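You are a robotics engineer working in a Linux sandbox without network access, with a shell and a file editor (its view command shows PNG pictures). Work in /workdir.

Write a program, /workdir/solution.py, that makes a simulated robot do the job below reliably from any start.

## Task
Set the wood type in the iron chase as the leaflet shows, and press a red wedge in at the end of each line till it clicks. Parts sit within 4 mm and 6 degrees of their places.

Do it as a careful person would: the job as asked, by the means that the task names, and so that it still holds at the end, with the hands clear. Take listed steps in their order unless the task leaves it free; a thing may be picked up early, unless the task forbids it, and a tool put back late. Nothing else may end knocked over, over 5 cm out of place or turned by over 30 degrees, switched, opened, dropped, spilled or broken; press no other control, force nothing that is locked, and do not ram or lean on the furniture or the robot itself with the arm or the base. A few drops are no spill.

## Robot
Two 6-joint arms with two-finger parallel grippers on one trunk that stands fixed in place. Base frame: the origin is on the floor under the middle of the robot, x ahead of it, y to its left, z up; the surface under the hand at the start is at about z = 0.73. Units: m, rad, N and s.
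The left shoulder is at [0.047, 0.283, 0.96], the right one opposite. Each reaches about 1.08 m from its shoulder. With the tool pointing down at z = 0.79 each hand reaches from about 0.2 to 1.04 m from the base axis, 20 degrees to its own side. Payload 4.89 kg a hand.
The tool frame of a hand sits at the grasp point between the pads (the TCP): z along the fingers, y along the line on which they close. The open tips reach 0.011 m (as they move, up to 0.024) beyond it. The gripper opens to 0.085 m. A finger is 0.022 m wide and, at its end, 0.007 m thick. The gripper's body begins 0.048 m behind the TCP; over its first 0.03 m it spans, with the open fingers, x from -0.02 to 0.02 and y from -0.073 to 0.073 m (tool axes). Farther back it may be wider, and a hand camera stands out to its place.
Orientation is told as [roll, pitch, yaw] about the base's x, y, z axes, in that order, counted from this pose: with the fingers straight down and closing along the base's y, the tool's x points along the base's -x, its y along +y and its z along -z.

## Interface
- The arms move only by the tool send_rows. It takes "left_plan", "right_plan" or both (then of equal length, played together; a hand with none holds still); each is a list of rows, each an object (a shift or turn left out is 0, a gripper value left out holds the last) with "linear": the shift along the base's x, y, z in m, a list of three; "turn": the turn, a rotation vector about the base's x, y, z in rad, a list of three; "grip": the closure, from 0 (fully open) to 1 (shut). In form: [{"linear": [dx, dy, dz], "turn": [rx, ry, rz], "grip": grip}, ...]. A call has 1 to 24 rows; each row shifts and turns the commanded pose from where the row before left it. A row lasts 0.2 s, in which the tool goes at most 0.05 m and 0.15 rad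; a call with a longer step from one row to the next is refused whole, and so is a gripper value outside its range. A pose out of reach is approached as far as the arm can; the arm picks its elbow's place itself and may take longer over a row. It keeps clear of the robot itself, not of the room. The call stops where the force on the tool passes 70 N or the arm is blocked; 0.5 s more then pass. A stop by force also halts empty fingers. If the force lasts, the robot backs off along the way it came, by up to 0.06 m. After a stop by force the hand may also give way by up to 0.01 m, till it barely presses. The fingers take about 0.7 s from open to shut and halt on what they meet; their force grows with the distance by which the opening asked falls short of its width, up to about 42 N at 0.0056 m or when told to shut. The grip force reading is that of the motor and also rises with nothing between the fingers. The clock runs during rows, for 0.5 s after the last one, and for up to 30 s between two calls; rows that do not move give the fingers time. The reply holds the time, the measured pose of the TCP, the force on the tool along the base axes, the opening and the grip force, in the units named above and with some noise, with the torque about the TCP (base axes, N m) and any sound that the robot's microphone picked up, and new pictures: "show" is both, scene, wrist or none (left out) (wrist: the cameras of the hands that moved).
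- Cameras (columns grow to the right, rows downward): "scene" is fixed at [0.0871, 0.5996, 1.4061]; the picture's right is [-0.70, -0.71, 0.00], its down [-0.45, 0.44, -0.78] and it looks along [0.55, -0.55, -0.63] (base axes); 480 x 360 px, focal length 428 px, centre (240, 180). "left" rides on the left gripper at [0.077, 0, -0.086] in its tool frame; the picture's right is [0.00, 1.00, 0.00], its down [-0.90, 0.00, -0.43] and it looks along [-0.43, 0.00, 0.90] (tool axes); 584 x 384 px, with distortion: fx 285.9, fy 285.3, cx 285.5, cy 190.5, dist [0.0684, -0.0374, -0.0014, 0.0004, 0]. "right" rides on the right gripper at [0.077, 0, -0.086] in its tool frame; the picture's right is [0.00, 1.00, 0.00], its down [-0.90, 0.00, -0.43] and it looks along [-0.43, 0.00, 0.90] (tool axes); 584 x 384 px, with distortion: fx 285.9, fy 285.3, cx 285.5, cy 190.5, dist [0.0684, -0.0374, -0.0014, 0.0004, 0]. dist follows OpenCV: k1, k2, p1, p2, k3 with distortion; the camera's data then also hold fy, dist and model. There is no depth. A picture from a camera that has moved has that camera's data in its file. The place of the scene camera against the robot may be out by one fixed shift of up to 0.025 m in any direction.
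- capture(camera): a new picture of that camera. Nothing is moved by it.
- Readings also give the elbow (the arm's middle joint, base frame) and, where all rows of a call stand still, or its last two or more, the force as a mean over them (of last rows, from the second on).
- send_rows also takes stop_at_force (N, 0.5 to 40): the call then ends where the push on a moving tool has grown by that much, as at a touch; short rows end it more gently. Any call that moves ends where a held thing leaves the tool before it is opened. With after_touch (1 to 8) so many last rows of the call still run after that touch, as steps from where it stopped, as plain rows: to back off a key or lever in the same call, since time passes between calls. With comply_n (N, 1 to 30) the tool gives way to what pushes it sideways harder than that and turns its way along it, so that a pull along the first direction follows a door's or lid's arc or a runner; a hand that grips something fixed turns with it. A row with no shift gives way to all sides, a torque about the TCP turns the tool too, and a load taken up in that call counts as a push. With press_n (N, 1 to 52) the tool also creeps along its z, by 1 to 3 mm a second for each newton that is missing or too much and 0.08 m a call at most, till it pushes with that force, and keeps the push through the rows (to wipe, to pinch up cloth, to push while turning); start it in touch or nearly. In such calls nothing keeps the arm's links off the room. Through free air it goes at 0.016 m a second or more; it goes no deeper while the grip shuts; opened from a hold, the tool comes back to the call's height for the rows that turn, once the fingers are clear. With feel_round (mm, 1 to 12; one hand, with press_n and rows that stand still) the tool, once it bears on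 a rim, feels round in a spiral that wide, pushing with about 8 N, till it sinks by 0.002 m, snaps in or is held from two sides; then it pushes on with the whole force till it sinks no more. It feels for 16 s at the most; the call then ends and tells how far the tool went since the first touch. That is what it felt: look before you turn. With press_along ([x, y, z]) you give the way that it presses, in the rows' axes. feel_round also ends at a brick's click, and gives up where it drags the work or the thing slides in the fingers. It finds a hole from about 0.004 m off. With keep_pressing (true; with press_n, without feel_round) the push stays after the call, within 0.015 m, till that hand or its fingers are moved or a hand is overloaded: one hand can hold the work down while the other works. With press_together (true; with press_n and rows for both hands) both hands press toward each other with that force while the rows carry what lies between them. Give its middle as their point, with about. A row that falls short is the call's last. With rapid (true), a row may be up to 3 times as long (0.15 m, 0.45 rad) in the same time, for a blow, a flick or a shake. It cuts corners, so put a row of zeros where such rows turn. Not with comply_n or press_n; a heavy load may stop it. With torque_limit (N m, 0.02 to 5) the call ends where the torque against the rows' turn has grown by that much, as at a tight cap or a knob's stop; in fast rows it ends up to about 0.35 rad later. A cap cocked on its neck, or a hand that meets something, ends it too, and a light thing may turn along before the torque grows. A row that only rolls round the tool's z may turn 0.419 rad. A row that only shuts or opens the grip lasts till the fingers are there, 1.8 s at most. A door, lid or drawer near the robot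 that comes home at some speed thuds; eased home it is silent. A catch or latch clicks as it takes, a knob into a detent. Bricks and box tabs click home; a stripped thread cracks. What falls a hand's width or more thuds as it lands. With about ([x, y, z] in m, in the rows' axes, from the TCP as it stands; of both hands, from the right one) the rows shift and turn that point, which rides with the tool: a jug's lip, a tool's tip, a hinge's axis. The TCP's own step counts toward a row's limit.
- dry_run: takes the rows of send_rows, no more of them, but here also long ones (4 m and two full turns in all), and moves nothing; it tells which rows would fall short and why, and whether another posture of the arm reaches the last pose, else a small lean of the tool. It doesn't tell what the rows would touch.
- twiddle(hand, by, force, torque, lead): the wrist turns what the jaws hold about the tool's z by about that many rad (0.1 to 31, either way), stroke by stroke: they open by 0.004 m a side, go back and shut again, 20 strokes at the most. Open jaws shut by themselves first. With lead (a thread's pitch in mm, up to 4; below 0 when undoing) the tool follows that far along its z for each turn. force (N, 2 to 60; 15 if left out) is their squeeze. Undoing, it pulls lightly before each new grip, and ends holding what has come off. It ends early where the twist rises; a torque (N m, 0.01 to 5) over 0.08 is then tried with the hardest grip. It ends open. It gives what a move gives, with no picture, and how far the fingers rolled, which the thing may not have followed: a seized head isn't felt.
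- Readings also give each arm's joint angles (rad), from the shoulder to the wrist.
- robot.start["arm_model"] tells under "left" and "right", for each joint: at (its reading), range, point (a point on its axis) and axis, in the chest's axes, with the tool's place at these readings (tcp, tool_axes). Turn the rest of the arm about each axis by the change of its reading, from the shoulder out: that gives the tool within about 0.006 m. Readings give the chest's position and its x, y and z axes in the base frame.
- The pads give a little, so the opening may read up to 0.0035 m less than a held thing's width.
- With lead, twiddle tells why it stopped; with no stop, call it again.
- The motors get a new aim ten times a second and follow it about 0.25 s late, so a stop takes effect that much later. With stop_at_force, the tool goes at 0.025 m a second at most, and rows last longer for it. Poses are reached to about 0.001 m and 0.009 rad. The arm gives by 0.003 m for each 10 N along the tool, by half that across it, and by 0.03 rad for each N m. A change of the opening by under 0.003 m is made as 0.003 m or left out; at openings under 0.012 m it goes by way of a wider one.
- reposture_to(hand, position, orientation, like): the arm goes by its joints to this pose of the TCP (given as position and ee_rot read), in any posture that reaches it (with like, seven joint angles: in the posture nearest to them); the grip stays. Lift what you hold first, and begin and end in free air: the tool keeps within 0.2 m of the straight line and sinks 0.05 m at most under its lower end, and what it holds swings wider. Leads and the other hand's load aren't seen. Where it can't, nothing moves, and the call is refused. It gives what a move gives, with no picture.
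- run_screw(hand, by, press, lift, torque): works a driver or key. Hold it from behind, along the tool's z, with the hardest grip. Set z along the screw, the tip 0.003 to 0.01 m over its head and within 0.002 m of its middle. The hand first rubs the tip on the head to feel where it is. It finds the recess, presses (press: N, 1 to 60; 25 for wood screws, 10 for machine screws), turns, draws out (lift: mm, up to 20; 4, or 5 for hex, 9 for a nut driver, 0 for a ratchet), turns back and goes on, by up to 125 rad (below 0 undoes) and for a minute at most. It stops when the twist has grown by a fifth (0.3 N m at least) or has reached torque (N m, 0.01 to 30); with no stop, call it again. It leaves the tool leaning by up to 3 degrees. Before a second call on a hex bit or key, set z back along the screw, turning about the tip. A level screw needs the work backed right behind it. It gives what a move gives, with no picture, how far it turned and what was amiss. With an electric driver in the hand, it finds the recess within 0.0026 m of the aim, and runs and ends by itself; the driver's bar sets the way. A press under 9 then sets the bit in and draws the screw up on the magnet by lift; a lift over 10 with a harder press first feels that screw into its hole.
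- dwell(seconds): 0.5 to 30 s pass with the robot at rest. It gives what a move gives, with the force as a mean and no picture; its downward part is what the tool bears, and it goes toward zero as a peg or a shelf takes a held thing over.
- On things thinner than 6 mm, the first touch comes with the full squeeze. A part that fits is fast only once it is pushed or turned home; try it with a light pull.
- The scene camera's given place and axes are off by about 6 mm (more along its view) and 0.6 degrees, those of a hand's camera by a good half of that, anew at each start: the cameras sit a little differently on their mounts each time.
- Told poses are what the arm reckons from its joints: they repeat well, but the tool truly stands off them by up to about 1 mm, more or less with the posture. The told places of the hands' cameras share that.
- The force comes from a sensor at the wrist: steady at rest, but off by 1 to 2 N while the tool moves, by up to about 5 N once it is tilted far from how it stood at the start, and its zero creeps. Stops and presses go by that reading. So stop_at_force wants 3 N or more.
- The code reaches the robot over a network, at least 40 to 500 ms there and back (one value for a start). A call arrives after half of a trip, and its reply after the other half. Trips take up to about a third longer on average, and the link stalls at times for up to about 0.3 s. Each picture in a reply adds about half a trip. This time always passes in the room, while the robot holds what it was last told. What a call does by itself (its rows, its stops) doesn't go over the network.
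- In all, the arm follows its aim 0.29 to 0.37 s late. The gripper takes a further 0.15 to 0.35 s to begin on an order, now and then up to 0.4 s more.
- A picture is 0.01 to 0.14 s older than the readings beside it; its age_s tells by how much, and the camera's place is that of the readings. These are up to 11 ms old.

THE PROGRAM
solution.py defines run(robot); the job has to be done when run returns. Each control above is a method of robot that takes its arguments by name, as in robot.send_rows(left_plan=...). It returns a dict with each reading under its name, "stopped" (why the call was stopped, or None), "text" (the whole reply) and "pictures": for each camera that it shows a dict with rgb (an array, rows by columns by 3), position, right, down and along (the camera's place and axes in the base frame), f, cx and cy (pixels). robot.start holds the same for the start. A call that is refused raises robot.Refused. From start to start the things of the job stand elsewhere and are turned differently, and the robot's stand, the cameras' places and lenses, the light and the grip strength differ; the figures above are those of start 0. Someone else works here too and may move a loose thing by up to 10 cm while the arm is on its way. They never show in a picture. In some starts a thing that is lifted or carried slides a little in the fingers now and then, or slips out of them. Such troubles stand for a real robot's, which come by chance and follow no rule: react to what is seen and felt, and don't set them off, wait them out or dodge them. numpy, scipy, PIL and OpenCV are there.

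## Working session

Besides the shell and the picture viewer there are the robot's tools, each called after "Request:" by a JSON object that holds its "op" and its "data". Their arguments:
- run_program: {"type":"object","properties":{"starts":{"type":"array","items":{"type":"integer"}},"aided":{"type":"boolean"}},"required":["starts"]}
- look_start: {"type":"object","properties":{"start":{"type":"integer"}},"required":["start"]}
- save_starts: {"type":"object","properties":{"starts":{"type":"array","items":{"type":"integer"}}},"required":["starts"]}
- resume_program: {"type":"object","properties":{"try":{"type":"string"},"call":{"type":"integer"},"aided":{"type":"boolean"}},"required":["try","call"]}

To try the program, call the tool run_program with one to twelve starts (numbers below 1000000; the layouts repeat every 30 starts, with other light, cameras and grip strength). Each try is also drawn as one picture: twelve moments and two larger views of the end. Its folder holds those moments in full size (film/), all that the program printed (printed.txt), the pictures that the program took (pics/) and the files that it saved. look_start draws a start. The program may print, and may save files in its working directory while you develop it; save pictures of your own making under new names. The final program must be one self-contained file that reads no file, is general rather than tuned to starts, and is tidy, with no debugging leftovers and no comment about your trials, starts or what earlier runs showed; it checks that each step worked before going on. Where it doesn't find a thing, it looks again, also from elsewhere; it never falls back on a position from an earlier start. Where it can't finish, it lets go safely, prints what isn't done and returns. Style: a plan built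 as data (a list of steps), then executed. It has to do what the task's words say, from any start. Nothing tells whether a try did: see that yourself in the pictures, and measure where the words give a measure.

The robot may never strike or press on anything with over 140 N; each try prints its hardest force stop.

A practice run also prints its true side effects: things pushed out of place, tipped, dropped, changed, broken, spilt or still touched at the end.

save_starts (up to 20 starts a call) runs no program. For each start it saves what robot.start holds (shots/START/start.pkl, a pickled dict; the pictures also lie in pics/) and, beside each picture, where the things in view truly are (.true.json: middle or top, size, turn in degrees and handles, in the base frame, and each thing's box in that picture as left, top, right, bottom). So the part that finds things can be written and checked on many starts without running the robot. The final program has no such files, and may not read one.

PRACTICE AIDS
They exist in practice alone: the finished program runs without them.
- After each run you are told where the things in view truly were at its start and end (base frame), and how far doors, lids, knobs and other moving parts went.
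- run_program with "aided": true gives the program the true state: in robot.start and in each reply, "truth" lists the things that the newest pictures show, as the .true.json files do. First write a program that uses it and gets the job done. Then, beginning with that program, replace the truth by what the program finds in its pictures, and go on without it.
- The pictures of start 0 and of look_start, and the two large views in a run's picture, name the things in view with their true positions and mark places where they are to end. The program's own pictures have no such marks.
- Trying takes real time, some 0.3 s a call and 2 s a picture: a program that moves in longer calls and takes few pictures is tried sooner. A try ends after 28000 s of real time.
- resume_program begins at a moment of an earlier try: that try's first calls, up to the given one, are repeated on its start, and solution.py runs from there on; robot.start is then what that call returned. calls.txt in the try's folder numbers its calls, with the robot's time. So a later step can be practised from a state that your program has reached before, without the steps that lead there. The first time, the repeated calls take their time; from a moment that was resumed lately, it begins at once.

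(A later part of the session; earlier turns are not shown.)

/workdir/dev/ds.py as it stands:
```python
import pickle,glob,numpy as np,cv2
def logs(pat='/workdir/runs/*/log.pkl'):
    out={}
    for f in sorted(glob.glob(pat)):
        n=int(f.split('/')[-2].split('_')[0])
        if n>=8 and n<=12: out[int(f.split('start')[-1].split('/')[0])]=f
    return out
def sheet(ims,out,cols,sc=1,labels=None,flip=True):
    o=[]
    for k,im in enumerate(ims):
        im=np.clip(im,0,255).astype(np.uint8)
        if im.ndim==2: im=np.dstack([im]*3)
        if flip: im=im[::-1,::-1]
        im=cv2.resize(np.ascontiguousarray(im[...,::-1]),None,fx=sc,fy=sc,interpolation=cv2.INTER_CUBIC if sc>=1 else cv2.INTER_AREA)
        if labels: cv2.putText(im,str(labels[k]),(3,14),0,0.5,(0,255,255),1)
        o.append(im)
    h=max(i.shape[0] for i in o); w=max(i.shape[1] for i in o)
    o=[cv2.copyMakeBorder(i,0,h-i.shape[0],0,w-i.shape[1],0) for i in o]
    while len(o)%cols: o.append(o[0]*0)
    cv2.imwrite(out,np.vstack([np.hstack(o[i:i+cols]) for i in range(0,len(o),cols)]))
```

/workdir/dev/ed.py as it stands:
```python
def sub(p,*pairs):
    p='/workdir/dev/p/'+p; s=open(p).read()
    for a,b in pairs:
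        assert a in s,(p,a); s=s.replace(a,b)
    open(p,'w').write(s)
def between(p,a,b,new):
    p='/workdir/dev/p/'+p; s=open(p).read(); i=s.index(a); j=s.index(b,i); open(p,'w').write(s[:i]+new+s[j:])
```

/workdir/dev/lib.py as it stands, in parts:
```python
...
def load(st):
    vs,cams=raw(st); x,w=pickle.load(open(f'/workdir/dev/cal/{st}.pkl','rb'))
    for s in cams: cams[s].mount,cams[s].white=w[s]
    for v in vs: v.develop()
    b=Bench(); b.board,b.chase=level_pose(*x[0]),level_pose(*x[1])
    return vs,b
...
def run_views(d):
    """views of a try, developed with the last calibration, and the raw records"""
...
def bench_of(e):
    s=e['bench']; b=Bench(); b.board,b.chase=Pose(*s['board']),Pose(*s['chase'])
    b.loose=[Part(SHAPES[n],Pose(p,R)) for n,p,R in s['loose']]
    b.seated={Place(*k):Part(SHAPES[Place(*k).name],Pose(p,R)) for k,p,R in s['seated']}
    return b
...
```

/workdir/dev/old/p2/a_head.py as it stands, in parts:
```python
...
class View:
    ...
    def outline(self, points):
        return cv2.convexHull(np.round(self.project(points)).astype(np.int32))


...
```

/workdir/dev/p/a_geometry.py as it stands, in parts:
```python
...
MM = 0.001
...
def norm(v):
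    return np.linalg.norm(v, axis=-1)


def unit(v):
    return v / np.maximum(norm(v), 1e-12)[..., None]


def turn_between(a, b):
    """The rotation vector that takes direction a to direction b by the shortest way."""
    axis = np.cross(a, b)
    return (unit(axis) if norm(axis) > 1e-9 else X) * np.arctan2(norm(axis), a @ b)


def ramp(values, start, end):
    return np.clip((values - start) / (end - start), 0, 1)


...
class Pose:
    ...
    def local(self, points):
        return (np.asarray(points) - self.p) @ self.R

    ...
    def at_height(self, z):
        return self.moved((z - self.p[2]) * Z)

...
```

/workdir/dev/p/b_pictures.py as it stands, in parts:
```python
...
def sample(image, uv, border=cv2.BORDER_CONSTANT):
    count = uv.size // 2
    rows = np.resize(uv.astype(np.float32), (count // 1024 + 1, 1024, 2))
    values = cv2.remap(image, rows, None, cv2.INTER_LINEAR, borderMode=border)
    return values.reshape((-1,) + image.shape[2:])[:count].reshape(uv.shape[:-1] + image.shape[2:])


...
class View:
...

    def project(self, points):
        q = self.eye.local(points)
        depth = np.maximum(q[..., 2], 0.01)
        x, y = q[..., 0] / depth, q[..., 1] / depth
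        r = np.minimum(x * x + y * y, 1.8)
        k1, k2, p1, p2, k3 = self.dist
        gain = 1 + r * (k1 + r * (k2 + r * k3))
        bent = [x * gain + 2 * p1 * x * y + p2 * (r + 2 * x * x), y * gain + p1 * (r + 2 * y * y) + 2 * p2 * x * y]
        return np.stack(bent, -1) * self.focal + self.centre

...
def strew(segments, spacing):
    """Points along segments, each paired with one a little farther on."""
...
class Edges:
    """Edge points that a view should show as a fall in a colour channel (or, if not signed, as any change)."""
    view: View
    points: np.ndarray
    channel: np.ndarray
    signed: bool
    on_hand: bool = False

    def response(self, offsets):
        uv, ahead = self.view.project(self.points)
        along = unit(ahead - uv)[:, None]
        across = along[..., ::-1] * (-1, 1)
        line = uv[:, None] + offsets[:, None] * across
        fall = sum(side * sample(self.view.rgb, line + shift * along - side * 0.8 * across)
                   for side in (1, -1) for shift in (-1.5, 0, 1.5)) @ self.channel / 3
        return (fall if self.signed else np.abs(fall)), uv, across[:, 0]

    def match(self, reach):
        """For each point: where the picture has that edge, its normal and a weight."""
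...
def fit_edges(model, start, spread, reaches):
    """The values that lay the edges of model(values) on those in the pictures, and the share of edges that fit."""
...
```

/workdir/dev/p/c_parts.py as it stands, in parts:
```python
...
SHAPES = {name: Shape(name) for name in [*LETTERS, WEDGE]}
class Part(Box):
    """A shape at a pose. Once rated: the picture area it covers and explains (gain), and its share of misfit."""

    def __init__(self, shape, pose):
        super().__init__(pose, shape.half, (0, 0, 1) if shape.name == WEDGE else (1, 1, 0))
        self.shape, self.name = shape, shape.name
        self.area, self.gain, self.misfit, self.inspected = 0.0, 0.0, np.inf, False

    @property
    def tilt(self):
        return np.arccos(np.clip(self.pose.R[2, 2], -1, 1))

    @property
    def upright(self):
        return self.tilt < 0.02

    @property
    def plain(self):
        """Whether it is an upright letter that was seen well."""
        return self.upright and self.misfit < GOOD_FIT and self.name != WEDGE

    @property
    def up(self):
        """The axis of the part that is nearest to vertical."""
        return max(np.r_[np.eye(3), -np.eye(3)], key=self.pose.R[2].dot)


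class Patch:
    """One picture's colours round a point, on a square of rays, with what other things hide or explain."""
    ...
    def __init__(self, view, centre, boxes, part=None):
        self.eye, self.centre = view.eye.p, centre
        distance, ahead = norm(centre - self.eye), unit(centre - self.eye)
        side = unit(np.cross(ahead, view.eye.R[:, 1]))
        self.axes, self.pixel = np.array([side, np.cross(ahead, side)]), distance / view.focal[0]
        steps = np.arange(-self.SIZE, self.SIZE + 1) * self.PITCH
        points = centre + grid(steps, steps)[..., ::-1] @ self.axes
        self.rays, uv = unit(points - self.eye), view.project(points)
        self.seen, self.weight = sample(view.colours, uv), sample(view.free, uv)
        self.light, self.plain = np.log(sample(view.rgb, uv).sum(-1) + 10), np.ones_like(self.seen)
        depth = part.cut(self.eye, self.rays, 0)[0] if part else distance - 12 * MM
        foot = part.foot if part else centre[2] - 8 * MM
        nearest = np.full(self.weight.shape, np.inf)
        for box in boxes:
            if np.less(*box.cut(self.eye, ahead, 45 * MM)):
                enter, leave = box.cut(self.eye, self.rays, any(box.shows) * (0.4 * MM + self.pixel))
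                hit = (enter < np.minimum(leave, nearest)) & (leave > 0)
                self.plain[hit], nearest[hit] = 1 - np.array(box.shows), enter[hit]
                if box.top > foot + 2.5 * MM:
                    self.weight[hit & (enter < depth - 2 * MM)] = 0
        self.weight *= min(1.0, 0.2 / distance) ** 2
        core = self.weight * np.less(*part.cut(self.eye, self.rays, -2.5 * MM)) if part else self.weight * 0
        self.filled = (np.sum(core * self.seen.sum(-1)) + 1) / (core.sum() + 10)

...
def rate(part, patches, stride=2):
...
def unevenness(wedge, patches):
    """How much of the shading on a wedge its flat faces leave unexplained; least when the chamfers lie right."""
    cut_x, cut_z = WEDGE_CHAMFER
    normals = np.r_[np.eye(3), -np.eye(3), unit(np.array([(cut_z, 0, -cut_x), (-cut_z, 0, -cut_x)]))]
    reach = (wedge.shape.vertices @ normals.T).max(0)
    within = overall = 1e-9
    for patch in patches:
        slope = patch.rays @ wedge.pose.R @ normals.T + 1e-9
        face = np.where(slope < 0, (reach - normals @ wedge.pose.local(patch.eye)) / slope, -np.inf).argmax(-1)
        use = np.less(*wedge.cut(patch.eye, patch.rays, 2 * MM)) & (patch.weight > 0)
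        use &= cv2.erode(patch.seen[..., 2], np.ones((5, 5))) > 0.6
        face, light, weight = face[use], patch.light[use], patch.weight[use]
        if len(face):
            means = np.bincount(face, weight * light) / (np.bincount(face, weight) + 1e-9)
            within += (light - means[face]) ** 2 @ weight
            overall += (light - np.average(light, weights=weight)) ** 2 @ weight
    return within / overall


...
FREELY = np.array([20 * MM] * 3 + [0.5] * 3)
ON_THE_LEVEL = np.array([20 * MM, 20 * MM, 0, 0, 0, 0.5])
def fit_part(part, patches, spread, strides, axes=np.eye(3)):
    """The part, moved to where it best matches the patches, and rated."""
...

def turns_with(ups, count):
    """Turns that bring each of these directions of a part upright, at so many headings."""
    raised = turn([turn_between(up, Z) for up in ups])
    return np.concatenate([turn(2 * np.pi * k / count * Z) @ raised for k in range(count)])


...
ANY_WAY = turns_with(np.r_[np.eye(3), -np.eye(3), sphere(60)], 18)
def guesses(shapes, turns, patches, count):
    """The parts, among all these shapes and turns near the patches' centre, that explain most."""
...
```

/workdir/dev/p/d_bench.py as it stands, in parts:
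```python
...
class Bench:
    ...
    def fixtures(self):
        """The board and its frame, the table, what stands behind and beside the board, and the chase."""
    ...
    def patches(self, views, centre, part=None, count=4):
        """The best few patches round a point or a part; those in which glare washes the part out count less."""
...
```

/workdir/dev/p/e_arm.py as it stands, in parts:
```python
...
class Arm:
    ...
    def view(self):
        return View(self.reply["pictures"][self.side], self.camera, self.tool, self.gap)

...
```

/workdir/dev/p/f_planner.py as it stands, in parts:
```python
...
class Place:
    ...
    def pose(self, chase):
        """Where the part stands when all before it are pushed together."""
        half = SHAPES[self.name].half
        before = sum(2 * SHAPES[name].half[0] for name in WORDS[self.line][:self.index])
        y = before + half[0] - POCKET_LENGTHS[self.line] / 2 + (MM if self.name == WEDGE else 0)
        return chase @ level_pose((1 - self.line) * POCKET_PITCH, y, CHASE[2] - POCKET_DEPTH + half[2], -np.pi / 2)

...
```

```bash
cd /workdir/dev; python3 - <<'EOF'
from ed import *
sub('b_pictures.py',
('''    """Edge points that a view should show as a fall in a colour channel (or, if not signed, as any change)."""
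    view: View
    points: np.ndarray
    channel: np.ndarray
    signed: bool
    on_hand: bool = False
''','''    """Edge points that a view should show as a fall in a channel, as any change in it, or as any change of colour."""
    view: View
    points: np.ndarray
    channel: np.ndarray = None
    signed: bool = False
    on_hand: bool = False
'''),
('''        fall = sum(side * sample(self.view.rgb, line + shift * along - side * 0.8 * across)
                   for side in (1, -1) for shift in (-1.5, 0, 1.5)) @ self.channel / 3
''','''        before, after = (sum(sample(self.view.rgb, line + shift * along + side * across) for shift in (-1.5, 0, 1.5)) / 3
                         for side in (-0.8, 0.8))
        if self.channel is None:
            return 70 * norm((before - after) / (before + after + 40)), uv, across[:, 0]
        fall = (before - after) @ self.channel
'''))
sub('c_parts.py',
('''        self.eye, self.centre = view.eye.p, centre
        distance, ahead = norm(centre - self.eye), unit(centre - self.eye)
''','''        self.eye, self.centre = view.eye.p, centre
        distance, ahead = norm(centre - self.eye), unit(centre - self.eye)
'''),
('''        self.light, self.plain = np.log(sample(view.rgb, uv).sum(-1) + 10), np.ones_like(self.seen)
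''','''        self.rgb, self.plain = sample(view.rgb, uv), np.ones_like(self.seen)
'''),
('''        self.weight *= min(1.0, 0.2 / distance) ** 2
''','''        self.free, self.weight = self.weight, self.weight * min(1.0, 0.2 / distance) ** 2
'''),
('''    @property
    def worth(self):''','''    def project(self, points):
        rays, middle = points - self.eye, self.centre - self.eye
        return rays @ self.axes.T * (middle @ middle / (rays @ middle))[..., None] / self.PITCH + self.SIZE

    @property
    def worth(self):'''),
("patch.light[use]","np.log(patch.rgb[use].sum(-1) + 10)"),
('''def turns_with(''','''def outline(part, eye):
    """Points along those edges of a block that face an eye, in the block's frame."""
    low, high = part.shape.vertices[[0, -1]]
    eye = part.pose.local(eye)
    return strew([(a, b) for a, b in itertools.combinations(part.shape.vertices, 2) if np.sum(a != b) == 1
                  and np.any((a == b) & np.where(a == low, eye < low, eye > high))], 2 * MM)


def fit_outline(part, patches, spread, reaches):
    """A letter block moved till its edges lie on edges of any colour, and rated, with the share of them that do."""
    def moved(x):
        change = np.zeros(6)
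        change[spread > 0] = x
        return part.pose.moved(change[:3], change[3:])

    def model(x):
        return [Edges(patch, moved(x)(points)) for patch, points in zip(patches, outlines)]

    outlines = [outline(part, patch.eye) for patch in patches]
    x, _ = fit_edges(model, np.zeros(np.sum(spread > 0)), spread[spread > 0] / 8, reaches)
    fit, hits, seen = rate(Part(part.shape, moved(x)), patches), 0, 10
    for edges in model(x):
        (found, _, weight), uv = edges.match(2), edges.view.project(edges.points[0])
        hits += weight @ ramp(norm(found - uv), 1.2, 0.6) / 0.3
        seen += cv2.erode(edges.view.free, np.ones((5, 5)))[tuple(np.clip(uv, 0, 2 * Patch.SIZE).astype(int).T[::-1])].sum()
    fit.crisp = hits / seen
    return fit


def turns_with('''),
("self.misfit, self.inspected = 0.0, 0.0, np.inf, False","self.misfit, self.crisp, self.inspected = 0.0, 0.0, np.inf, 0.0, False"))
EOF
cat > t_e.py <<'EOF'
from lib import *
C=pickle.load(open('odd.pkl','rb')); sel=sys.argv[1:]
def short(p,c): return f"{p.name}{np.degrees(p.tilt):3.0f} g{p.gain:5.0f} m{p.misfit:.2f} c{p.crisp:.2f} e{norm(p.pose.p-c)*1000:4.1f}"
for k,(run,name,c,tilt,idx) in enumerate(C):
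    if sel and str(k) not in sel: continue
    V,E=run_views(run); b=bench_of(E[idx[0]]); b.loose=[p for p in b.loose if norm(p.pose.p-c)>0.015]; vs=[V[i] for i in idx]
    print(k,run,name,tilt)
    for n in dict.fromkeys(name+{'I':'CN','S':'I','C':'I','N':'C','A':'N'}[name]):
        P=b.patches(vs,c+(0.002,-0.002,0.004)); G=guesses([SHAPES[n]],ANY_WAY,P[:3],10)
        f=max((fit_part(g,P,FREELY,(3,)) for g in G[:2]),key=lambda p:p.gain); P=b.patches(vs,f.pose.p,f,5)
        F=sorted((fit_part(g,P,FREELY,(3,)) for g in G),key=lambda p:-p.gain)[:5]; out=[]
        t=time.time()
        for f in F:
            f=fit_part(f,P,FREELY,(3,2,2)); out.append(('free',f,fit_outline(f,P,FREELY,(4,3,2,2))))
            spin=turn_between(f.pose.R@f.up,Z); fl=Part(f.shape,f.pose.moved(0,spin))
            over=[x.top for x in b.fixtures() if x.distance(fl.pose.at_height(x.top).p)<2*MM]; drop=min((t_-fl.foot for t_ in over),key=abs)
            fl=fit_part(Part(f.shape,fl.pose.moved(drop*Z)),P,ON_THE_LEVEL,(2,2)); out.append(('flat',fl,fit_outline(fl,P,ON_THE_LEVEL,(4,3,2,2))))
        for kind in ('free','flat'):
            o=max((o for o in out if o[0]==kind),key=lambda o:o[2].gain+3000*o[2].crisp); print('   ',kind,short(o[1],c),'|',short(o[2],c),end='')
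        print()
EOF
(python3 t_e.py 0 2 3 4 5 6 10 > /tmp/1.txt & python3 t_e.py 11 12 13 15 16 17 > /tmp/2.txt; wait); cat /tmp/1.txt /tmp/2.txt
```

```text
0 012_start0 S 29
    free S 32 g 1278 m0.06 c0.00 e 0.7 | S 30 g 1245 m0.07 c0.67 e 0.7    flat S  0 g -251 m0.53 c0.00 e 8.3 | S  0 g -264 m0.54 c0.21 e 8.4
    free I 33 g  481 m0.38 c0.00 e 3.6 | I 32 g  473 m0.39 c0.40 e 2.7    flat I  0 g  -79 m0.61 c0.00 e 8.5 | I  0 g  -69 m0.61 c0.25 e 8.6
2 013_start10 S 90
    free S 92 g 1312 m0.08 c0.00 e 1.0 | S 89 g 1308 m0.08 c0.69 e 1.1    flat S 90 g 1306 m0.08 c0.00 e 0.8 | S 90 g 1308 m0.08 c0.68 e 1.1
    free I 84 g 1341 m0.08 c0.00 e 3.1 | I 87 g 1332 m0.08 c0.63 e 3.9    flat I 90 g 1015 m0.26 c0.00 e 3.5 | I 90 g  998 m0.25 c0.35 e 3.7
3 013_start10 S 44
    free S 47 g 1238 m0.07 c0.00 e 0.9 | S 44 g 1250 m0.06 c0.67 e 1.0    flat S 90 g  132 m0.50 c0.00 e11.3 | S 90 g  136 m0.50 c0.22 e11.2
    free I 41 g  888 m0.18 c0.00 e 4.0 | I 41 g  872 m0.20 c0.59 e 3.0    flat I 90 g  -28 m0.60 c0.00 e15.0 | I 90 g  -22 m0.60 c0.26 e14.9
4 013_start24 S 54
    free S 62 g  644 m0.22 c0.00 e 2.6 | S 61 g  598 m0.25 c0.60 e 1.0    flat S 90 g  574 m0.30 c0.00 e 7.6 | S 90 g  541 m0.32 c0.38 e 6.9
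    free I 50 g  706 m0.20 c0.00 e 5.6 | I 52 g  671 m0.22 c0.52 e 5.7    flat I180 g  553 m0.31 c0.00 e 6.3 | I180 g  546 m0.30 c0.27 e 6.8
5 013_start3 N 35
    free N 37 g  683 m0.15 c0.00 e 2.2 | N 34 g  679 m0.15 c0.58 e 1.1    flat N 90 g   39 m0.49 c0.00 e 6.4 | N 90 g   50 m0.49 c0.22 e 6.5
    free C 33 g  378 m0.27 c0.00 e 9.8 | C 33 g  366 m0.29 c0.34 e 8.5    flat C 90 g -175 m0.53 c0.00 e11.0 | C 90 g -190 m0.54 c0.28 e11.0
6 014_start1 A 20
    free A 22 g 2242 m0.07 c0.00 e 0.7 | A 21 g 2235 m0.07 c0.73 e 1.0    flat A  0 g 1241 m0.35 c0.00 e 6.0 | A  0 g 1181 m0.36 c0.28 e 6.2
    free N 21 g 1225 m0.36 c0.00 e 3.0 | N 21 g 1153 m0.37 c0.32 e 3.6    flat N  0 g  790 m0.48 c0.00 e 7.5 | N  0 g  797 m0.47 c0.19 e 8.2
10 014_start13 I 90
    free I122 g 1274 m0.11 c0.00 e 6.2 | I122 g 1270 m0.11 c0.51 e 6.6    flat I 90 g 1239 m0.12 c0.00 e 0.4 | I 90 g 1233 m0.12 c0.53 e 0.5
    free C148 g 1123 m0.16 c0.00 e 7.2 | C148 g 1122 m0.16 c0.48 e 6.6    flat C 90 g  927 m0.24 c0.00 e 4.1 | C 90 g  936 m0.24 c0.40 e 3.8
    free N 92 g  952 m0.20 c0.00 e11.8 | N 93 g  937 m0.20 c0.22 e11.5    flat N 90 g  716 m0.26 c0.00 e11.5 | N 90 g  706 m0.26 c0.21 e12.1
11 014_start13 N 90
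    free N 96 g 1481 m0.09 c0.00 e 1.9 | N 94 g 1520 m0.07 c0.61 e 1.2    flat N 90 g 1490 m0.08 c0.00 e 1.7 | N 90 g 1544 m0.06 c0.67 e 1.1
    free C172 g 1395 m0.12 c0.00 e 3.7 | C174 g 1341 m0.15 c0.64 e 4.3    flat C180 g 1257 m0.17 c0.00 e 6.0 | C180 g 1254 m0.18 c0.30 e 5.7
12 014_start16 C 90
    free C 90 g 1242 m0.11 c0.00 e 1.7 | C 90 g 1203 m0.13 c0.71 e 0.9    flat C 90 g 1222 m0.12 c0.00 e 1.2 | C 90 g 1201 m0.13 c0.72 e 0.6
    free I 90 g 1159 m0.12 c0.00 e 6.2 | I 89 g 1134 m0.13 c0.59 e 4.6    flat I180 g  926 m0.26 c0.00 e 2.2 | I180 g  865 m0.26 c0.29 e 4.2
13 014_start16 I 90
    free I111 g 1267 m0.09 c0.00 e 3.4 | I112 g 1258 m0.10 c0.62 e 4.0    flat I 90 g 1193 m0.12 c0.00 e 0.9 | I 90 g 1206 m0.12 c0.54 e 0.5
    free C114 g 1214 m0.04 c0.00 e 3.7 | C115 g 1205 m0.04 c0.47 e 2.5    flat C 90 g  718 m0.28 c0.00 e 4.8 | C 90 g  648 m0.31 c0.19 e 4.8
    free N118 g 1273 m0.11 c0.00 e 9.5 | N116 g 1268 m0.11 c0.49 e 9.9    flat N 90 g  876 m0.28 c0.00 e11.1 | N 90 g  876 m0.28 c0.17 e11.0
15 014_start4 A 90
    free A 87 g  969 m0.15 c0.00 e 0.4 | A 90 g  955 m0.16 c0.81 e 0.2    flat A 90 g  958 m0.16 c0.00 e 0.3 | A 90 g  954 m0.16 c0.81 e 0.4
    free N 96 g  735 m0.23 c0.00 e 0.3 | N 91 g  670 m0.26 c0.78 e 0.3    flat N 90 g  634 m0.27 c0.00 e 0.2 | N 90 g  665 m0.26 c0.76 e 0.3
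16 014_start7 I 90
    free I 91 g  862 m0.17 c0.00 e 6.2 | I 91 g  832 m0.18 c0.49 e 5.7    flat I 90 g  750 m0.24 c0.00 e 3.5 | I 90 g  758 m0.23 c0.58 e 2.9
    free C115 g  794 m0.22 c0.00 e 3.1 | C117 g  789 m0.22 c0.44 e 2.8    flat C 90 g  609 m0.28 c0.00 e 6.1 | C 90 g  610 m0.28 c0.26 e 6.0
    free N116 g  752 m0.23 c0.00 e10.7 | N116 g  759 m0.22 c0.35 e10.4    flat N 90 g  185 m0.36 c0.00 e14.0 | N 90 g  235 m0.34 c0.14 e13.3
17 014_start7 N 24
    free N 27 g 2119 m0.08 c0.00 e 1.5 | N 28 g 2018 m0.11 c0.63 e 1.3    flat N  0 g  172 m0.54 c0.00 e 7.4 | N  0 g  232 m0.52 c0.32 e 7.4
    free C 36 g  795 m0.51 c0.00 e 9.3 | C 36 g  814 m0.50 c0.35 e 9.3    flat C  0 g   13 m0.76 c0.00 e 7.7 | C  0 g   50 m0.75 c0.25 e 7.8
```

```bash
cd /workdir/dev; wc -l p/*.py x_dev.py; cat build.sh; cat p/a_geometry.py p/b_pictures.py
```

```text
  177 p/a_geometry.py
  229 p/b_pictures.py
  311 p/c_parts.py
  228 p/d_bench.py
  129 p/e_arm.py
  203 p/f_planner.py
  408 p/g_job.py
   73 x_dev.py
 1758 total
#!/bin/bash
cd /workdir; if [ "$1" = final ]; then cat dev/p/*.py > solution.py; else cat dev/p/*.py dev/x_dev.py > solution.py; fi; python3 -c "import runpy;runpy.run_path('solution.py')" && wc -l solution.py
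"""Sets three lines of wood type in an iron chase and locks each with a red wedge.

The hand cameras are calibrated on the finger pads, the board and the chase. Every block and wedge is then found by
fitting its model to the pictures. A part that lies on its side or is out of one arm's reach is first stood on a free
spot of the mat. The job itself is the list of steps in PLAN at the end of this file.
"""
import itertools
from collections import Counter
from dataclasses import dataclass, field

import cv2
import numpy as np
from scipy.optimize import linear_sum_assignment
from scipy.spatial.transform import Rotation

MM = 0.001
X, Y, Z = np.eye(3)

# The lines from far to near. Type is a mirror image: each line starts at the right and has its wedge at the left.
WORDS = ("CARDS", "COINS", "BOOKS")
WEDGE = "wedge"
STOCK = Counter("".join(WORDS)) + Counter({WEDGE: len(WORDS), "E": 1})

# Sizes of the things on the bench.
MAT, FRAME, BOARD_HEIGHT, BOARD_TOP = np.array([253.7, 683.9]) * MM, 7 * MM, 12 * MM, 0.742
ROOM_BEHIND, ROOM_BESIDE = 26 * MM, 120 * MM
CHASE = np.array([175.8, 195.9, 15.7]) * MM
POCKET_WIDTH, POCKET_PITCH, POCKET_DEPTH = 38.8 * MM, 54 * MM, 9.5 * MM
POCKET_LENGTHS = np.array([149.2, 139.1, 153.6]) * MM
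LENGTH, TYPE_HEIGHT, RELIEF, STROKE = 38 * MM, 23 * MM, 3 * MM, 5.3 * MM
WEDGE_SIZE, WEDGE_CHAMFER = np.array([18, 38, 20]) * MM, np.array([2.7, 4.5]) * MM
# Width of each block and the middle lines of its letter, in mm, as seen from above.
LETTERS = {
    "A": (33, [(-12, -14.8, -1.4, 14.6, 1.4, 14.6, 12, -14.8), (-9, -7, 9, -7)]),
    "B": (24, [(8, 0, -3.5, 0, -8, 4.7, -8, 9.7, -3.3, 14.6, 8, 14.6, 8, -14.6, -3.3, -14.6, -8, -9.7, -8, -4.7,
                -3.5, 0)]),
    "C": (22, [(-7.2, 8, -2.4, 14.6, 2.4, 14.6, 7.2, 8, 7.2, -8, 2.4, -14.6, -2.4, -14.6, -7.2, -8)]),
    "D": (27, [(9.6, 14.6, -3.8, 14.6, -9.6, 8.8, -9.6, -8.8, -3.8, -14.6, 9.6, -14.6, 9.6, 14.6)]),
    "E": (19, [(-6, 14.6, 5.7, 14.6, 5.7, -14.6, -6, -14.6), (5.7, 0, -2.5, 0)]),
    "I": (14, [(0, 14.8, 0, -14.8)]),
    "K": (28, [(10.2, 14.8, 10.2, -14.8), (-10.3, 14.8, 10, -3), (2, 3.5, -10.3, -14.8)]),
    "N": (32, [(-11.8, 14.8, -11.8, -14.8, 11.8, 14.8, 11.8, -14.8)]),
    "O": (30, [(4.5, 14.6, 10.8, 8.8, 10.8, -8.8, 4.5, -14.6, -4.5, -14.6, -10.8, -8.8, -10.8, 8.8, -4.5, 14.6,
                4.5, 14.6)]),
    "R": (26, [(8.8, -14.8, 8.8, 14.6, -3, 14.6, -8.7, 9.2, -8.7, 4.4, -3.3, -0.8, 8.8, -0.8),
               (-0.5, -1, -8.7, -14.6)]),
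    "S": (21, [(-6.6, 9, -2.8, 14.6, 2.8, 14.6, 6.6, 9.3, 6.6, 5.2, 2.8, 0, -2.8, 0, -6.6, -5.2, -6.6, -9.3,
                -2.8, -14.6, 2.8, -14.6, 6.6, -9)]),
}

# Sizes of the robot.
FULL_GAP, FINGER_WIDTH = 0.0852, 22 * MM
PAD_INNER, PAD_OUTER, PAD_END = 1.46 * MM, 6.6 * MM, 3.2 * MM
ARM_LENGTH, ARM_OFFSET, WRIST_LENGTH, HAND_LENGTH = 0.817, 0.134, 0.0997, 0.242
DOWN = np.diag([-1.0, 1.0, -1.0])


# ---------------------------------------------------------------------------------------------------- geometry

def turn(vector):
    return Rotation.from_rotvec(vector).as_matrix()


def turn_of(matrix):
    return Rotation.from_matrix(matrix).as_rotvec()


def norm(v):
    return np.linalg.norm(v, axis=-1)


def unit(v):
    return v / np.maximum(norm(v), 1e-12)[..., None]


def turn_between(a, b):
    """The rotation vector that takes direction a to direction b by the shortest way."""
    axis = np.cross(a, b)
    return (unit(axis) if norm(axis) > 1e-9 else X) * np.arctan2(norm(axis), a @ b)


def ramp(values, start, end):
    return np.clip((values - start) / (end - start), 0, 1)


def grid(*steps):
    return np.stack(np.meshgrid(*steps, indexing="ij"), -1)


def corners(low, high):
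    return grid(*zip(low, high)).reshape(-1, 3)


@dataclass(frozen=True, eq=False)
class Pose:
    p: np.ndarray
    R: np.ndarray = field(default_factory=lambda: np.eye(3))

    def __call__(self, points):
        return np.asarray(points) @ self.R.T + self.p

    def __matmul__(self, other):
        return Pose(self(other.p), self.R @ other.R)

    def local(self, points):
        return (np.asarray(points) - self.p) @ self.R

    def inverse(self):
        return Pose(-self.p @ self.R, self.R.T)

    def moved(self, shift, spin=None):
        return Pose(self.p + shift, self.R if spin is None else turn(spin) @ self.R)

    def at_height(self, z):
        return self.moved((z - self.p[2]) * Z)

    @property
    def yaw(self):
        return np.arctan2(self.R[1, 0], self.R[0, 0])


def level_pose(x, y, z, yaw):
    return Pose(np.array([x, y, z], float), turn(yaw * Z))


HALF_TURN = level_pose(0, 0, 0, np.pi)


@dataclass(eq=False)
class Box:
    """Something solid, with the colours (wood, ink, red) that it may show."""
    pose: Pose
    half: np.ndarray
    shows: tuple = (0, 0, 0)

    def cut(self, eye, rays, margin):
        """Where rays enter and leave the box."""
        eye, rays = self.pose.local(eye), rays @ self.pose.R + 1e-9
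        low, high = (-self.half - margin - eye) / rays, (self.half + margin - eye) / rays
        return np.minimum(low, high).max(-1), np.maximum(low, high).min(-1)

    def distance(self, points):
        out = np.abs(self.pose.local(points)) - self.half
        return norm(np.maximum(out, 0)) + np.minimum(out.max(-1), 0)

    def separation(self, centres, turns, halves):
        """How far each of many boxes is at least from this one, by separating axes; negative where they overlap."""
        R, t = self.pose.R.T @ turns, self.pose.local(centres)
        size = np.abs(R)
        own = np.abs(t) - self.half - np.einsum("nij,nj->ni", size, halves)
        theirs = np.abs(np.einsum("nij,ni->nj", R, t)) - halves - self.half @ size
        a, b = [1, 2, 0], [2, 0, 1]
        edges = (np.abs(t[:, b, None] * R[:, a] - t[:, a, None] * R[:, b])
                 - self.half[a, None] * size[:, b] - self.half[b, None] * size[:, a]
                 - halves[:, None, a] * size[:, :, b] - halves[:, None, b] * size[:, :, a])
        edges = np.where(size < 0.99, edges / np.sqrt(np.maximum(1 - R * R, 0.01)), -np.inf)
        return np.maximum(np.maximum(own, theirs).max(1), edges.max((1, 2)))

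    @property
    def foot(self):
        return self.pose.p[2] - np.abs(self.pose.R[2]) @ self.half

    @property
    def top(self):
        return 2 * self.pose.p[2] - self.foot


def box_in(frame, low, high, shows=(0, 0, 0)):
    low, high = np.array(low), np.array(high)
    return Box(frame @ Pose((low + high) / 2), np.abs(high - low) / 2, shows)


def tip_length(gap):
    """How far the finger tips reach beyond the tool's centre at this opening."""
    return np.interp(gap / MM, (0, 20.4, 38.4, 44.4, 50.4, 65.2, 75, 85.2),
                     (23.9, 23.9, 22.8, 21.7, 20.7, 17.4, 14.5, 10.8)) * MM


# ---------------------------------------------------------------------------------------------------- pictures

# Colour channels in which edges are looked for. The last one falls from iron, wood or brass to the green mat.
GREY, GREEN, BLUE, NOT_MAT = np.float32([(0.3, 0.59, 0.11), (-1, 1, 0), (0, 0, 1), (0.6, -1, 0.4)])


def blurred(image, sigma):
    return cv2.GaussianBlur(image, (0, 0), sigma)


def sample(image, uv, border=cv2.BORDER_CONSTANT):
    count = uv.size // 2
    rows = np.resize(uv.astype(np.float32), (count // 1024 + 1, 1024, 2))
    values = cv2.remap(image, rows, None, cv2.INTER_LINEAR, borderMode=border)
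    return values.reshape((-1,) + image.shape[2:])[:count].reshape(uv.shape[:-1] + image.shape[2:])


def finger_hulls(gap):
    """Corners of convex bodies that enclose each finger's end, its shank and its links, in the tool frame."""
    tip, side = tip_length(gap) / MM, gap / MM / 2
    outlines = [(11.5, [(side, tip), (side + 7.5, tip), (side + 7.5, tip - 6), (side, tip - 6)]),
                (11.5, [(side, tip - 5), (side + 9, tip - 5), (side + 13, tip - 12), (side + 14, tip - 42),
                        (side, tip - 42)]),
                (15, [(side + 2, tip - 38), (side + 15, tip - 34), (side + 36, tip - 42), (side / 2 + 57, -52),
                      (side / 2 + 57, -78), (side / 2, -78)])]
    return [np.array([(x, sign * y, z) for y, z in outline for x in (-depth, depth)]) * MM
            for depth, outline in outlines for sign in (1, -1)]


@dataclass
class Camera:
    """What is learnt of a hand's camera: its shift and turn on the mount, and the colour that grey takes on."""
    mount: np.ndarray = field(default_factory=lambda: np.zeros(6))
    white: np.ndarray = field(default_factory=lambda: np.ones(3, np.float32))


class View:
    """A hand camera's picture, its geometry, and for each pixel how much it looks like wood, ink, red or mat."""

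    def __init__(self, picture, camera, tool, gap):
        self.rgb = picture["rgb"].astype(np.float32)
        u, _, vt = np.linalg.svd(np.array([picture[key] for key in ("right", "down", "along")], float).T)
        self.told = Pose(np.array(picture["position"], float), u @ vt)
        self.focal = np.array([picture["f"], picture.get("fy", picture["f"])])
        self.centre = np.array([picture["cx"], picture["cy"]])
        self.dist = picture.get("dist", [0] * 5)
        self.camera, self.tool, self.gap = camera, tool, gap
        self.develop()

    def remount(self, mount):
        self.eye = self.told.moved(self.tool.R @ mount[:3], self.tool.R @ mount[3:])

    def develop(self):
        self.remount(self.camera.mount)
        self.free = np.zeros(self.rgb.shape[:2], np.float32)
        self.free[2:-2, 2:-2] = 1
        for hull in finger_hulls(self.gap):
            cv2.fillConvexPoly(self.free, cv2.convexHull(np.round(self.project(self.tool(hull))).astype(np.int32)), 0)
        balanced = blurred(self.rgb, 0.6) / self.camera.white
        red, green, blue = np.moveaxis(np.log(balanced + 3), -1, 0)
        yellow = green - blue
        warm = red - green - 0.38 * yellow
        plain = np.maximum(ramp(warm, -0.24, -0.07), ramp(self.rgb[..., 0], 235, 250)) * ramp(warm, 0.19, 0.06)
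        wood, light = plain * ramp(yellow, 0.12, 0.34), self.rgb @ GREY
        wood_light = cv2.dilate(blurred(light, 0.9) * (wood > 0.5), np.ones((17, 17)))
        dark = ramp(blurred(light, 0.5) / (wood_light + 1) + 0.6 * yellow, 0.95, 0.73)
        wedge = ramp(np.log(balanced + 15) @ (1, -2, 1), 0.15, 0.55)
        self.colours = np.float32(np.dstack([wood * (1 - dark), plain * dark, wedge]))
        self.mat = (ramp(warm, -0.1, -0.2) * ramp(yellow, 0.02, 0.1) * ramp(warm, -0.7, -0.55)).astype(np.float32)

    def project(self, points):
        q = self.eye.local(points)
        depth = np.maximum(q[..., 2], 0.01)
        x, y = q[..., 0] / depth, q[..., 1] / depth
        r = np.minimum(x * x + y * y, 1.8)
        k1, k2, p1, p2, k3 = self.dist
        gain = 1 + r * (k1 + r * (k2 + r * k3))
        bent = [x * gain + 2 * p1 * x * y + p2 * (r + 2 * x * x), y * gain + p1 * (r + 2 * y * y) + 2 * p2 * x * y]
        return np.stack(bent, -1) * self.focal + self.centre

    def sees(self, points):
        """The share of the points that are in the picture and not behind a finger."""
        return sample(self.free, self.project(points)).mean()


def find_rectangle(views, evidence, size, about, leeway, yaws, pitch):
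    """The pose of the level rectangle near a pose that the evidence fills best, and how well it does (up to 1)."""
    span = int((leeway + norm(size[:2]) / 2 + 15 * MM) / pitch)
    steps = np.arange(-span, span + 1) * pitch
    points = about(grid(steps, steps, [0.0])[:, :, 0])
    total, seen = 0, 0
    for view in views:
        uv = view.project(points)
        free = sample(view.free, uv)
        total, seen = total + free * sample(blurred(evidence(view), 1), uv), seen + free
    plan = np.float32(total / np.maximum(seen, 1))
    inner = tuple(int(n) | 1 for n in size[1::-1] / pitch)
    outer = tuple(n + 2 * int(12 * MM / pitch) for n in inner)
    found = []
    for yaw in yaws:
        turned = cv2.warpAffine(plan, cv2.getRotationMatrix2D((span, span), -np.degrees(yaw), 1), plan.shape)
        inside, around = (cv2.boxFilter(turned, -1, box, normalize=False) for box in (inner, outer))
        score = np.where(np.hypot(steps[:, None], steps) < leeway, 2 * inside - around, -np.inf) / np.prod(inner)
        i, j = np.unravel_index(score.argmax(), score.shape)
        found.append((about @ level_pose(0, 0, 0, yaw) @ level_pose(steps[i], steps[j], 0, 0), score[i, j]))
    return max(found, key=lambda item: item[1])


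def rectangle(x, y, z, centre=0.0):
    """The four sides of a level rectangle, anticlockwise from above."""
    ring = np.array([(1, -1, 1), (1, 1, 1), (-1, 1, 1), (-1, -1, 1), (1, -1, 1)]) * (x / 2, y / 2, z) + centre * X
    return list(zip(ring, ring[1:]))


def strew(segments, spacing):
    """Points along segments, each paired with one a little farther on."""
    pairs = []
    for a, b in segments:
        n = max(2, int(norm(b - a) / spacing))
        points = a + (np.arange(n)[:, None] + 1) / (n + 1) * (b - a)
        pairs.append(np.stack([points, points + MM * unit(b - a)]))
    return np.concatenate(pairs, 1)


def pad_edges(gap):
    """The long edges and the end edges of the pads' light side faces, in the tool frame."""
    tip, near, far = tip_length(gap) - PAD_END, gap / 2 + PAD_INNER, gap / 2 + PAD_OUTER
    a, b, c, d = np.array([(FINGER_WIDTH / 2, y, tip - back)
                           for y, back in ((far, 32 * MM), (far, 0), (near, 0), (near, 32 * MM))])
    flip = np.array([1, -1, 1])
    long = [(a, b - 7 * MM * Z), (c - MM * Z, d), (flip * b - 7 * MM * Z, flip * a), (flip * d, flip * c - MM * Z)]
    return strew(long, 1.5 * MM), strew([(b, c), (flip * c, flip * b)], MM)


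def chase_outline(eye):
    top, foot = rectangle(*CHASE), rectangle(*CHASE[:2], 0)
    faces_eye = [np.cross(b - a, Z) @ (eye - a) > 0 for a, b in foot]
    return strew([low if seen else high for low, high, seen in zip(foot, top, faces_eye)], 4 * MM)


MAT_EDGES = strew(rectangle(*MAT, 0), 6 * MM)
POCKET_RIMS = strew([side for line, length in enumerate(POCKET_LENGTHS)
                     for side in rectangle(POCKET_WIDTH, length, CHASE[2], (1 - line) * POCKET_PITCH)], 3 * MM)


@dataclass
class Edges:
    """Edge points that a view should show as a fall in a channel, as any change in it, or as any change of colour."""
    view: View
    points: np.ndarray
    channel: np.ndarray = None
    signed: bool = False
    on_hand: bool = False

    def response(self, offsets):
        uv, ahead = self.view.project(self.points)
        along = unit(ahead - uv)[:, None]
        across = along[..., ::-1] * (-1, 1)
        line = uv[:, None] + offsets[:, None] * across
        before, after = (sum(sample(self.view.rgb, line + shift * along + side * across) for shift in (-1.5, 0, 1.5)) / 3
                         for side in (-0.8, 0.8))
        if self.channel is None:
            return 70 * norm((before - after) / (before + after + 40)), uv, across[:, 0]
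        fall = (before - after) @ self.channel
        return (fall if self.signed else np.abs(fall)), uv, across[:, 0]

    def match(self, reach):
        """For each point: where the picture has that edge, its normal and a weight."""
        offsets = np.arange(-reach - 1, reach + 1.1, 0.5)
        response, uv, across = self.response(offsets)
        response = np.maximum(response, 0)
        peak = offsets[(response * np.exp(-0.5 * (offsets / reach) ** 2)).argmax(1)]
        near = np.abs(offsets - peak[:, None]) <= 1
        strength = (response * near).max(1)
        share = np.maximum(response - 0.6 * strength[:, None], 0) * near + 1e-9
        found = uv + ((share @ offsets) / share.sum(1))[:, None] * across
        weight = strength ** 2 / (strength ** 2 + 25) * (np.abs(peak) <= reach)
        if self.on_hand:
            return found, across, 2 * weight
        free = np.minimum(*(sample(self.view.free, found + side * across) for side in (-2, 2)))
        return found, across, 0.3 * weight * (free > 0.99)


def fit_edges(model, start, spread, reaches):
    """The values that lay the edges of model(values) on those in the pictures, and the share of edges that fit."""
    def misses(values):
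        return np.concatenate([((edges.view.project(edges.points[0]) - found) * across).sum(1)
                               for edges, (found, across, _) in zip(model(values), matches)])

    x = start
    for reach in reaches:
        matches = [edges.match(reach) for edges in model(x)]
        trust, miss = np.concatenate([match[2] for match in matches]), misses(x)
        slope = np.stack([(misses(x + 1e-5 * step) - miss) / 1e-5 for step in np.eye(len(x))], 1)
        change = np.zeros(len(x))
        for _ in range(8):
            weight = trust / (1 + ((miss + slope @ change) / (0.25 * reach)) ** 2) ** 2
            change = -np.linalg.solve(slope.T * weight @ slope + np.diag(spread ** -2.0),
                                      slope.T @ (weight * miss) + (x - start) / spread ** 2)
        x = x + change
    return x, (np.abs(miss + slope @ change) < 0.8) @ trust / (trust.sum() + 1)


def calibrate_on_pads(camera, views):
    """Shifts the camera till the finger pads lie on their pictures, and reads its colour cast off them."""
    def best(shifts, ends):
        total = 0
        for view in views:
            points = view.tool(pad_edges(view.gap)[ends][:, None] - shifts[:, None]).reshape(2, -1, 3)
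            response = Edges(view, points, BLUE, signed=not ends).response(np.zeros(1))[0]
            total += np.tanh(response.reshape(len(shifts), -1) / 25).sum(1)
        return shifts[total.argmax()]

    for view in views:
        view.remount(np.zeros(6))
    steps = np.arange(-14, 15) * MM
    shift = best(grid(steps, steps, [0.0]).reshape(-1, 3), ends=False)
    camera.mount = np.r_[best(shift + np.arange(-20, 20, 0.5)[:, None] * MM * Z, ends=True), 0, 0, 0]
    greys = []
    for view in views:
        view.remount(camera.mount)
        sides = np.array([1, -1]) * (view.gap / 2 + 4 * MM)
        pads = grid([FINGER_WIDTH / 2], sides, tip_length(view.gap) - np.arange(8, 30) * MM).reshape(-1, 3)
        greys.append(sample(view.rgb, view.project(view.tool(pads))).mean(0) + 1)
    camera.white = np.median([grey / grey[1] for grey in greys], 0).astype(np.float32)
    for view in views:
        view.develop()
```

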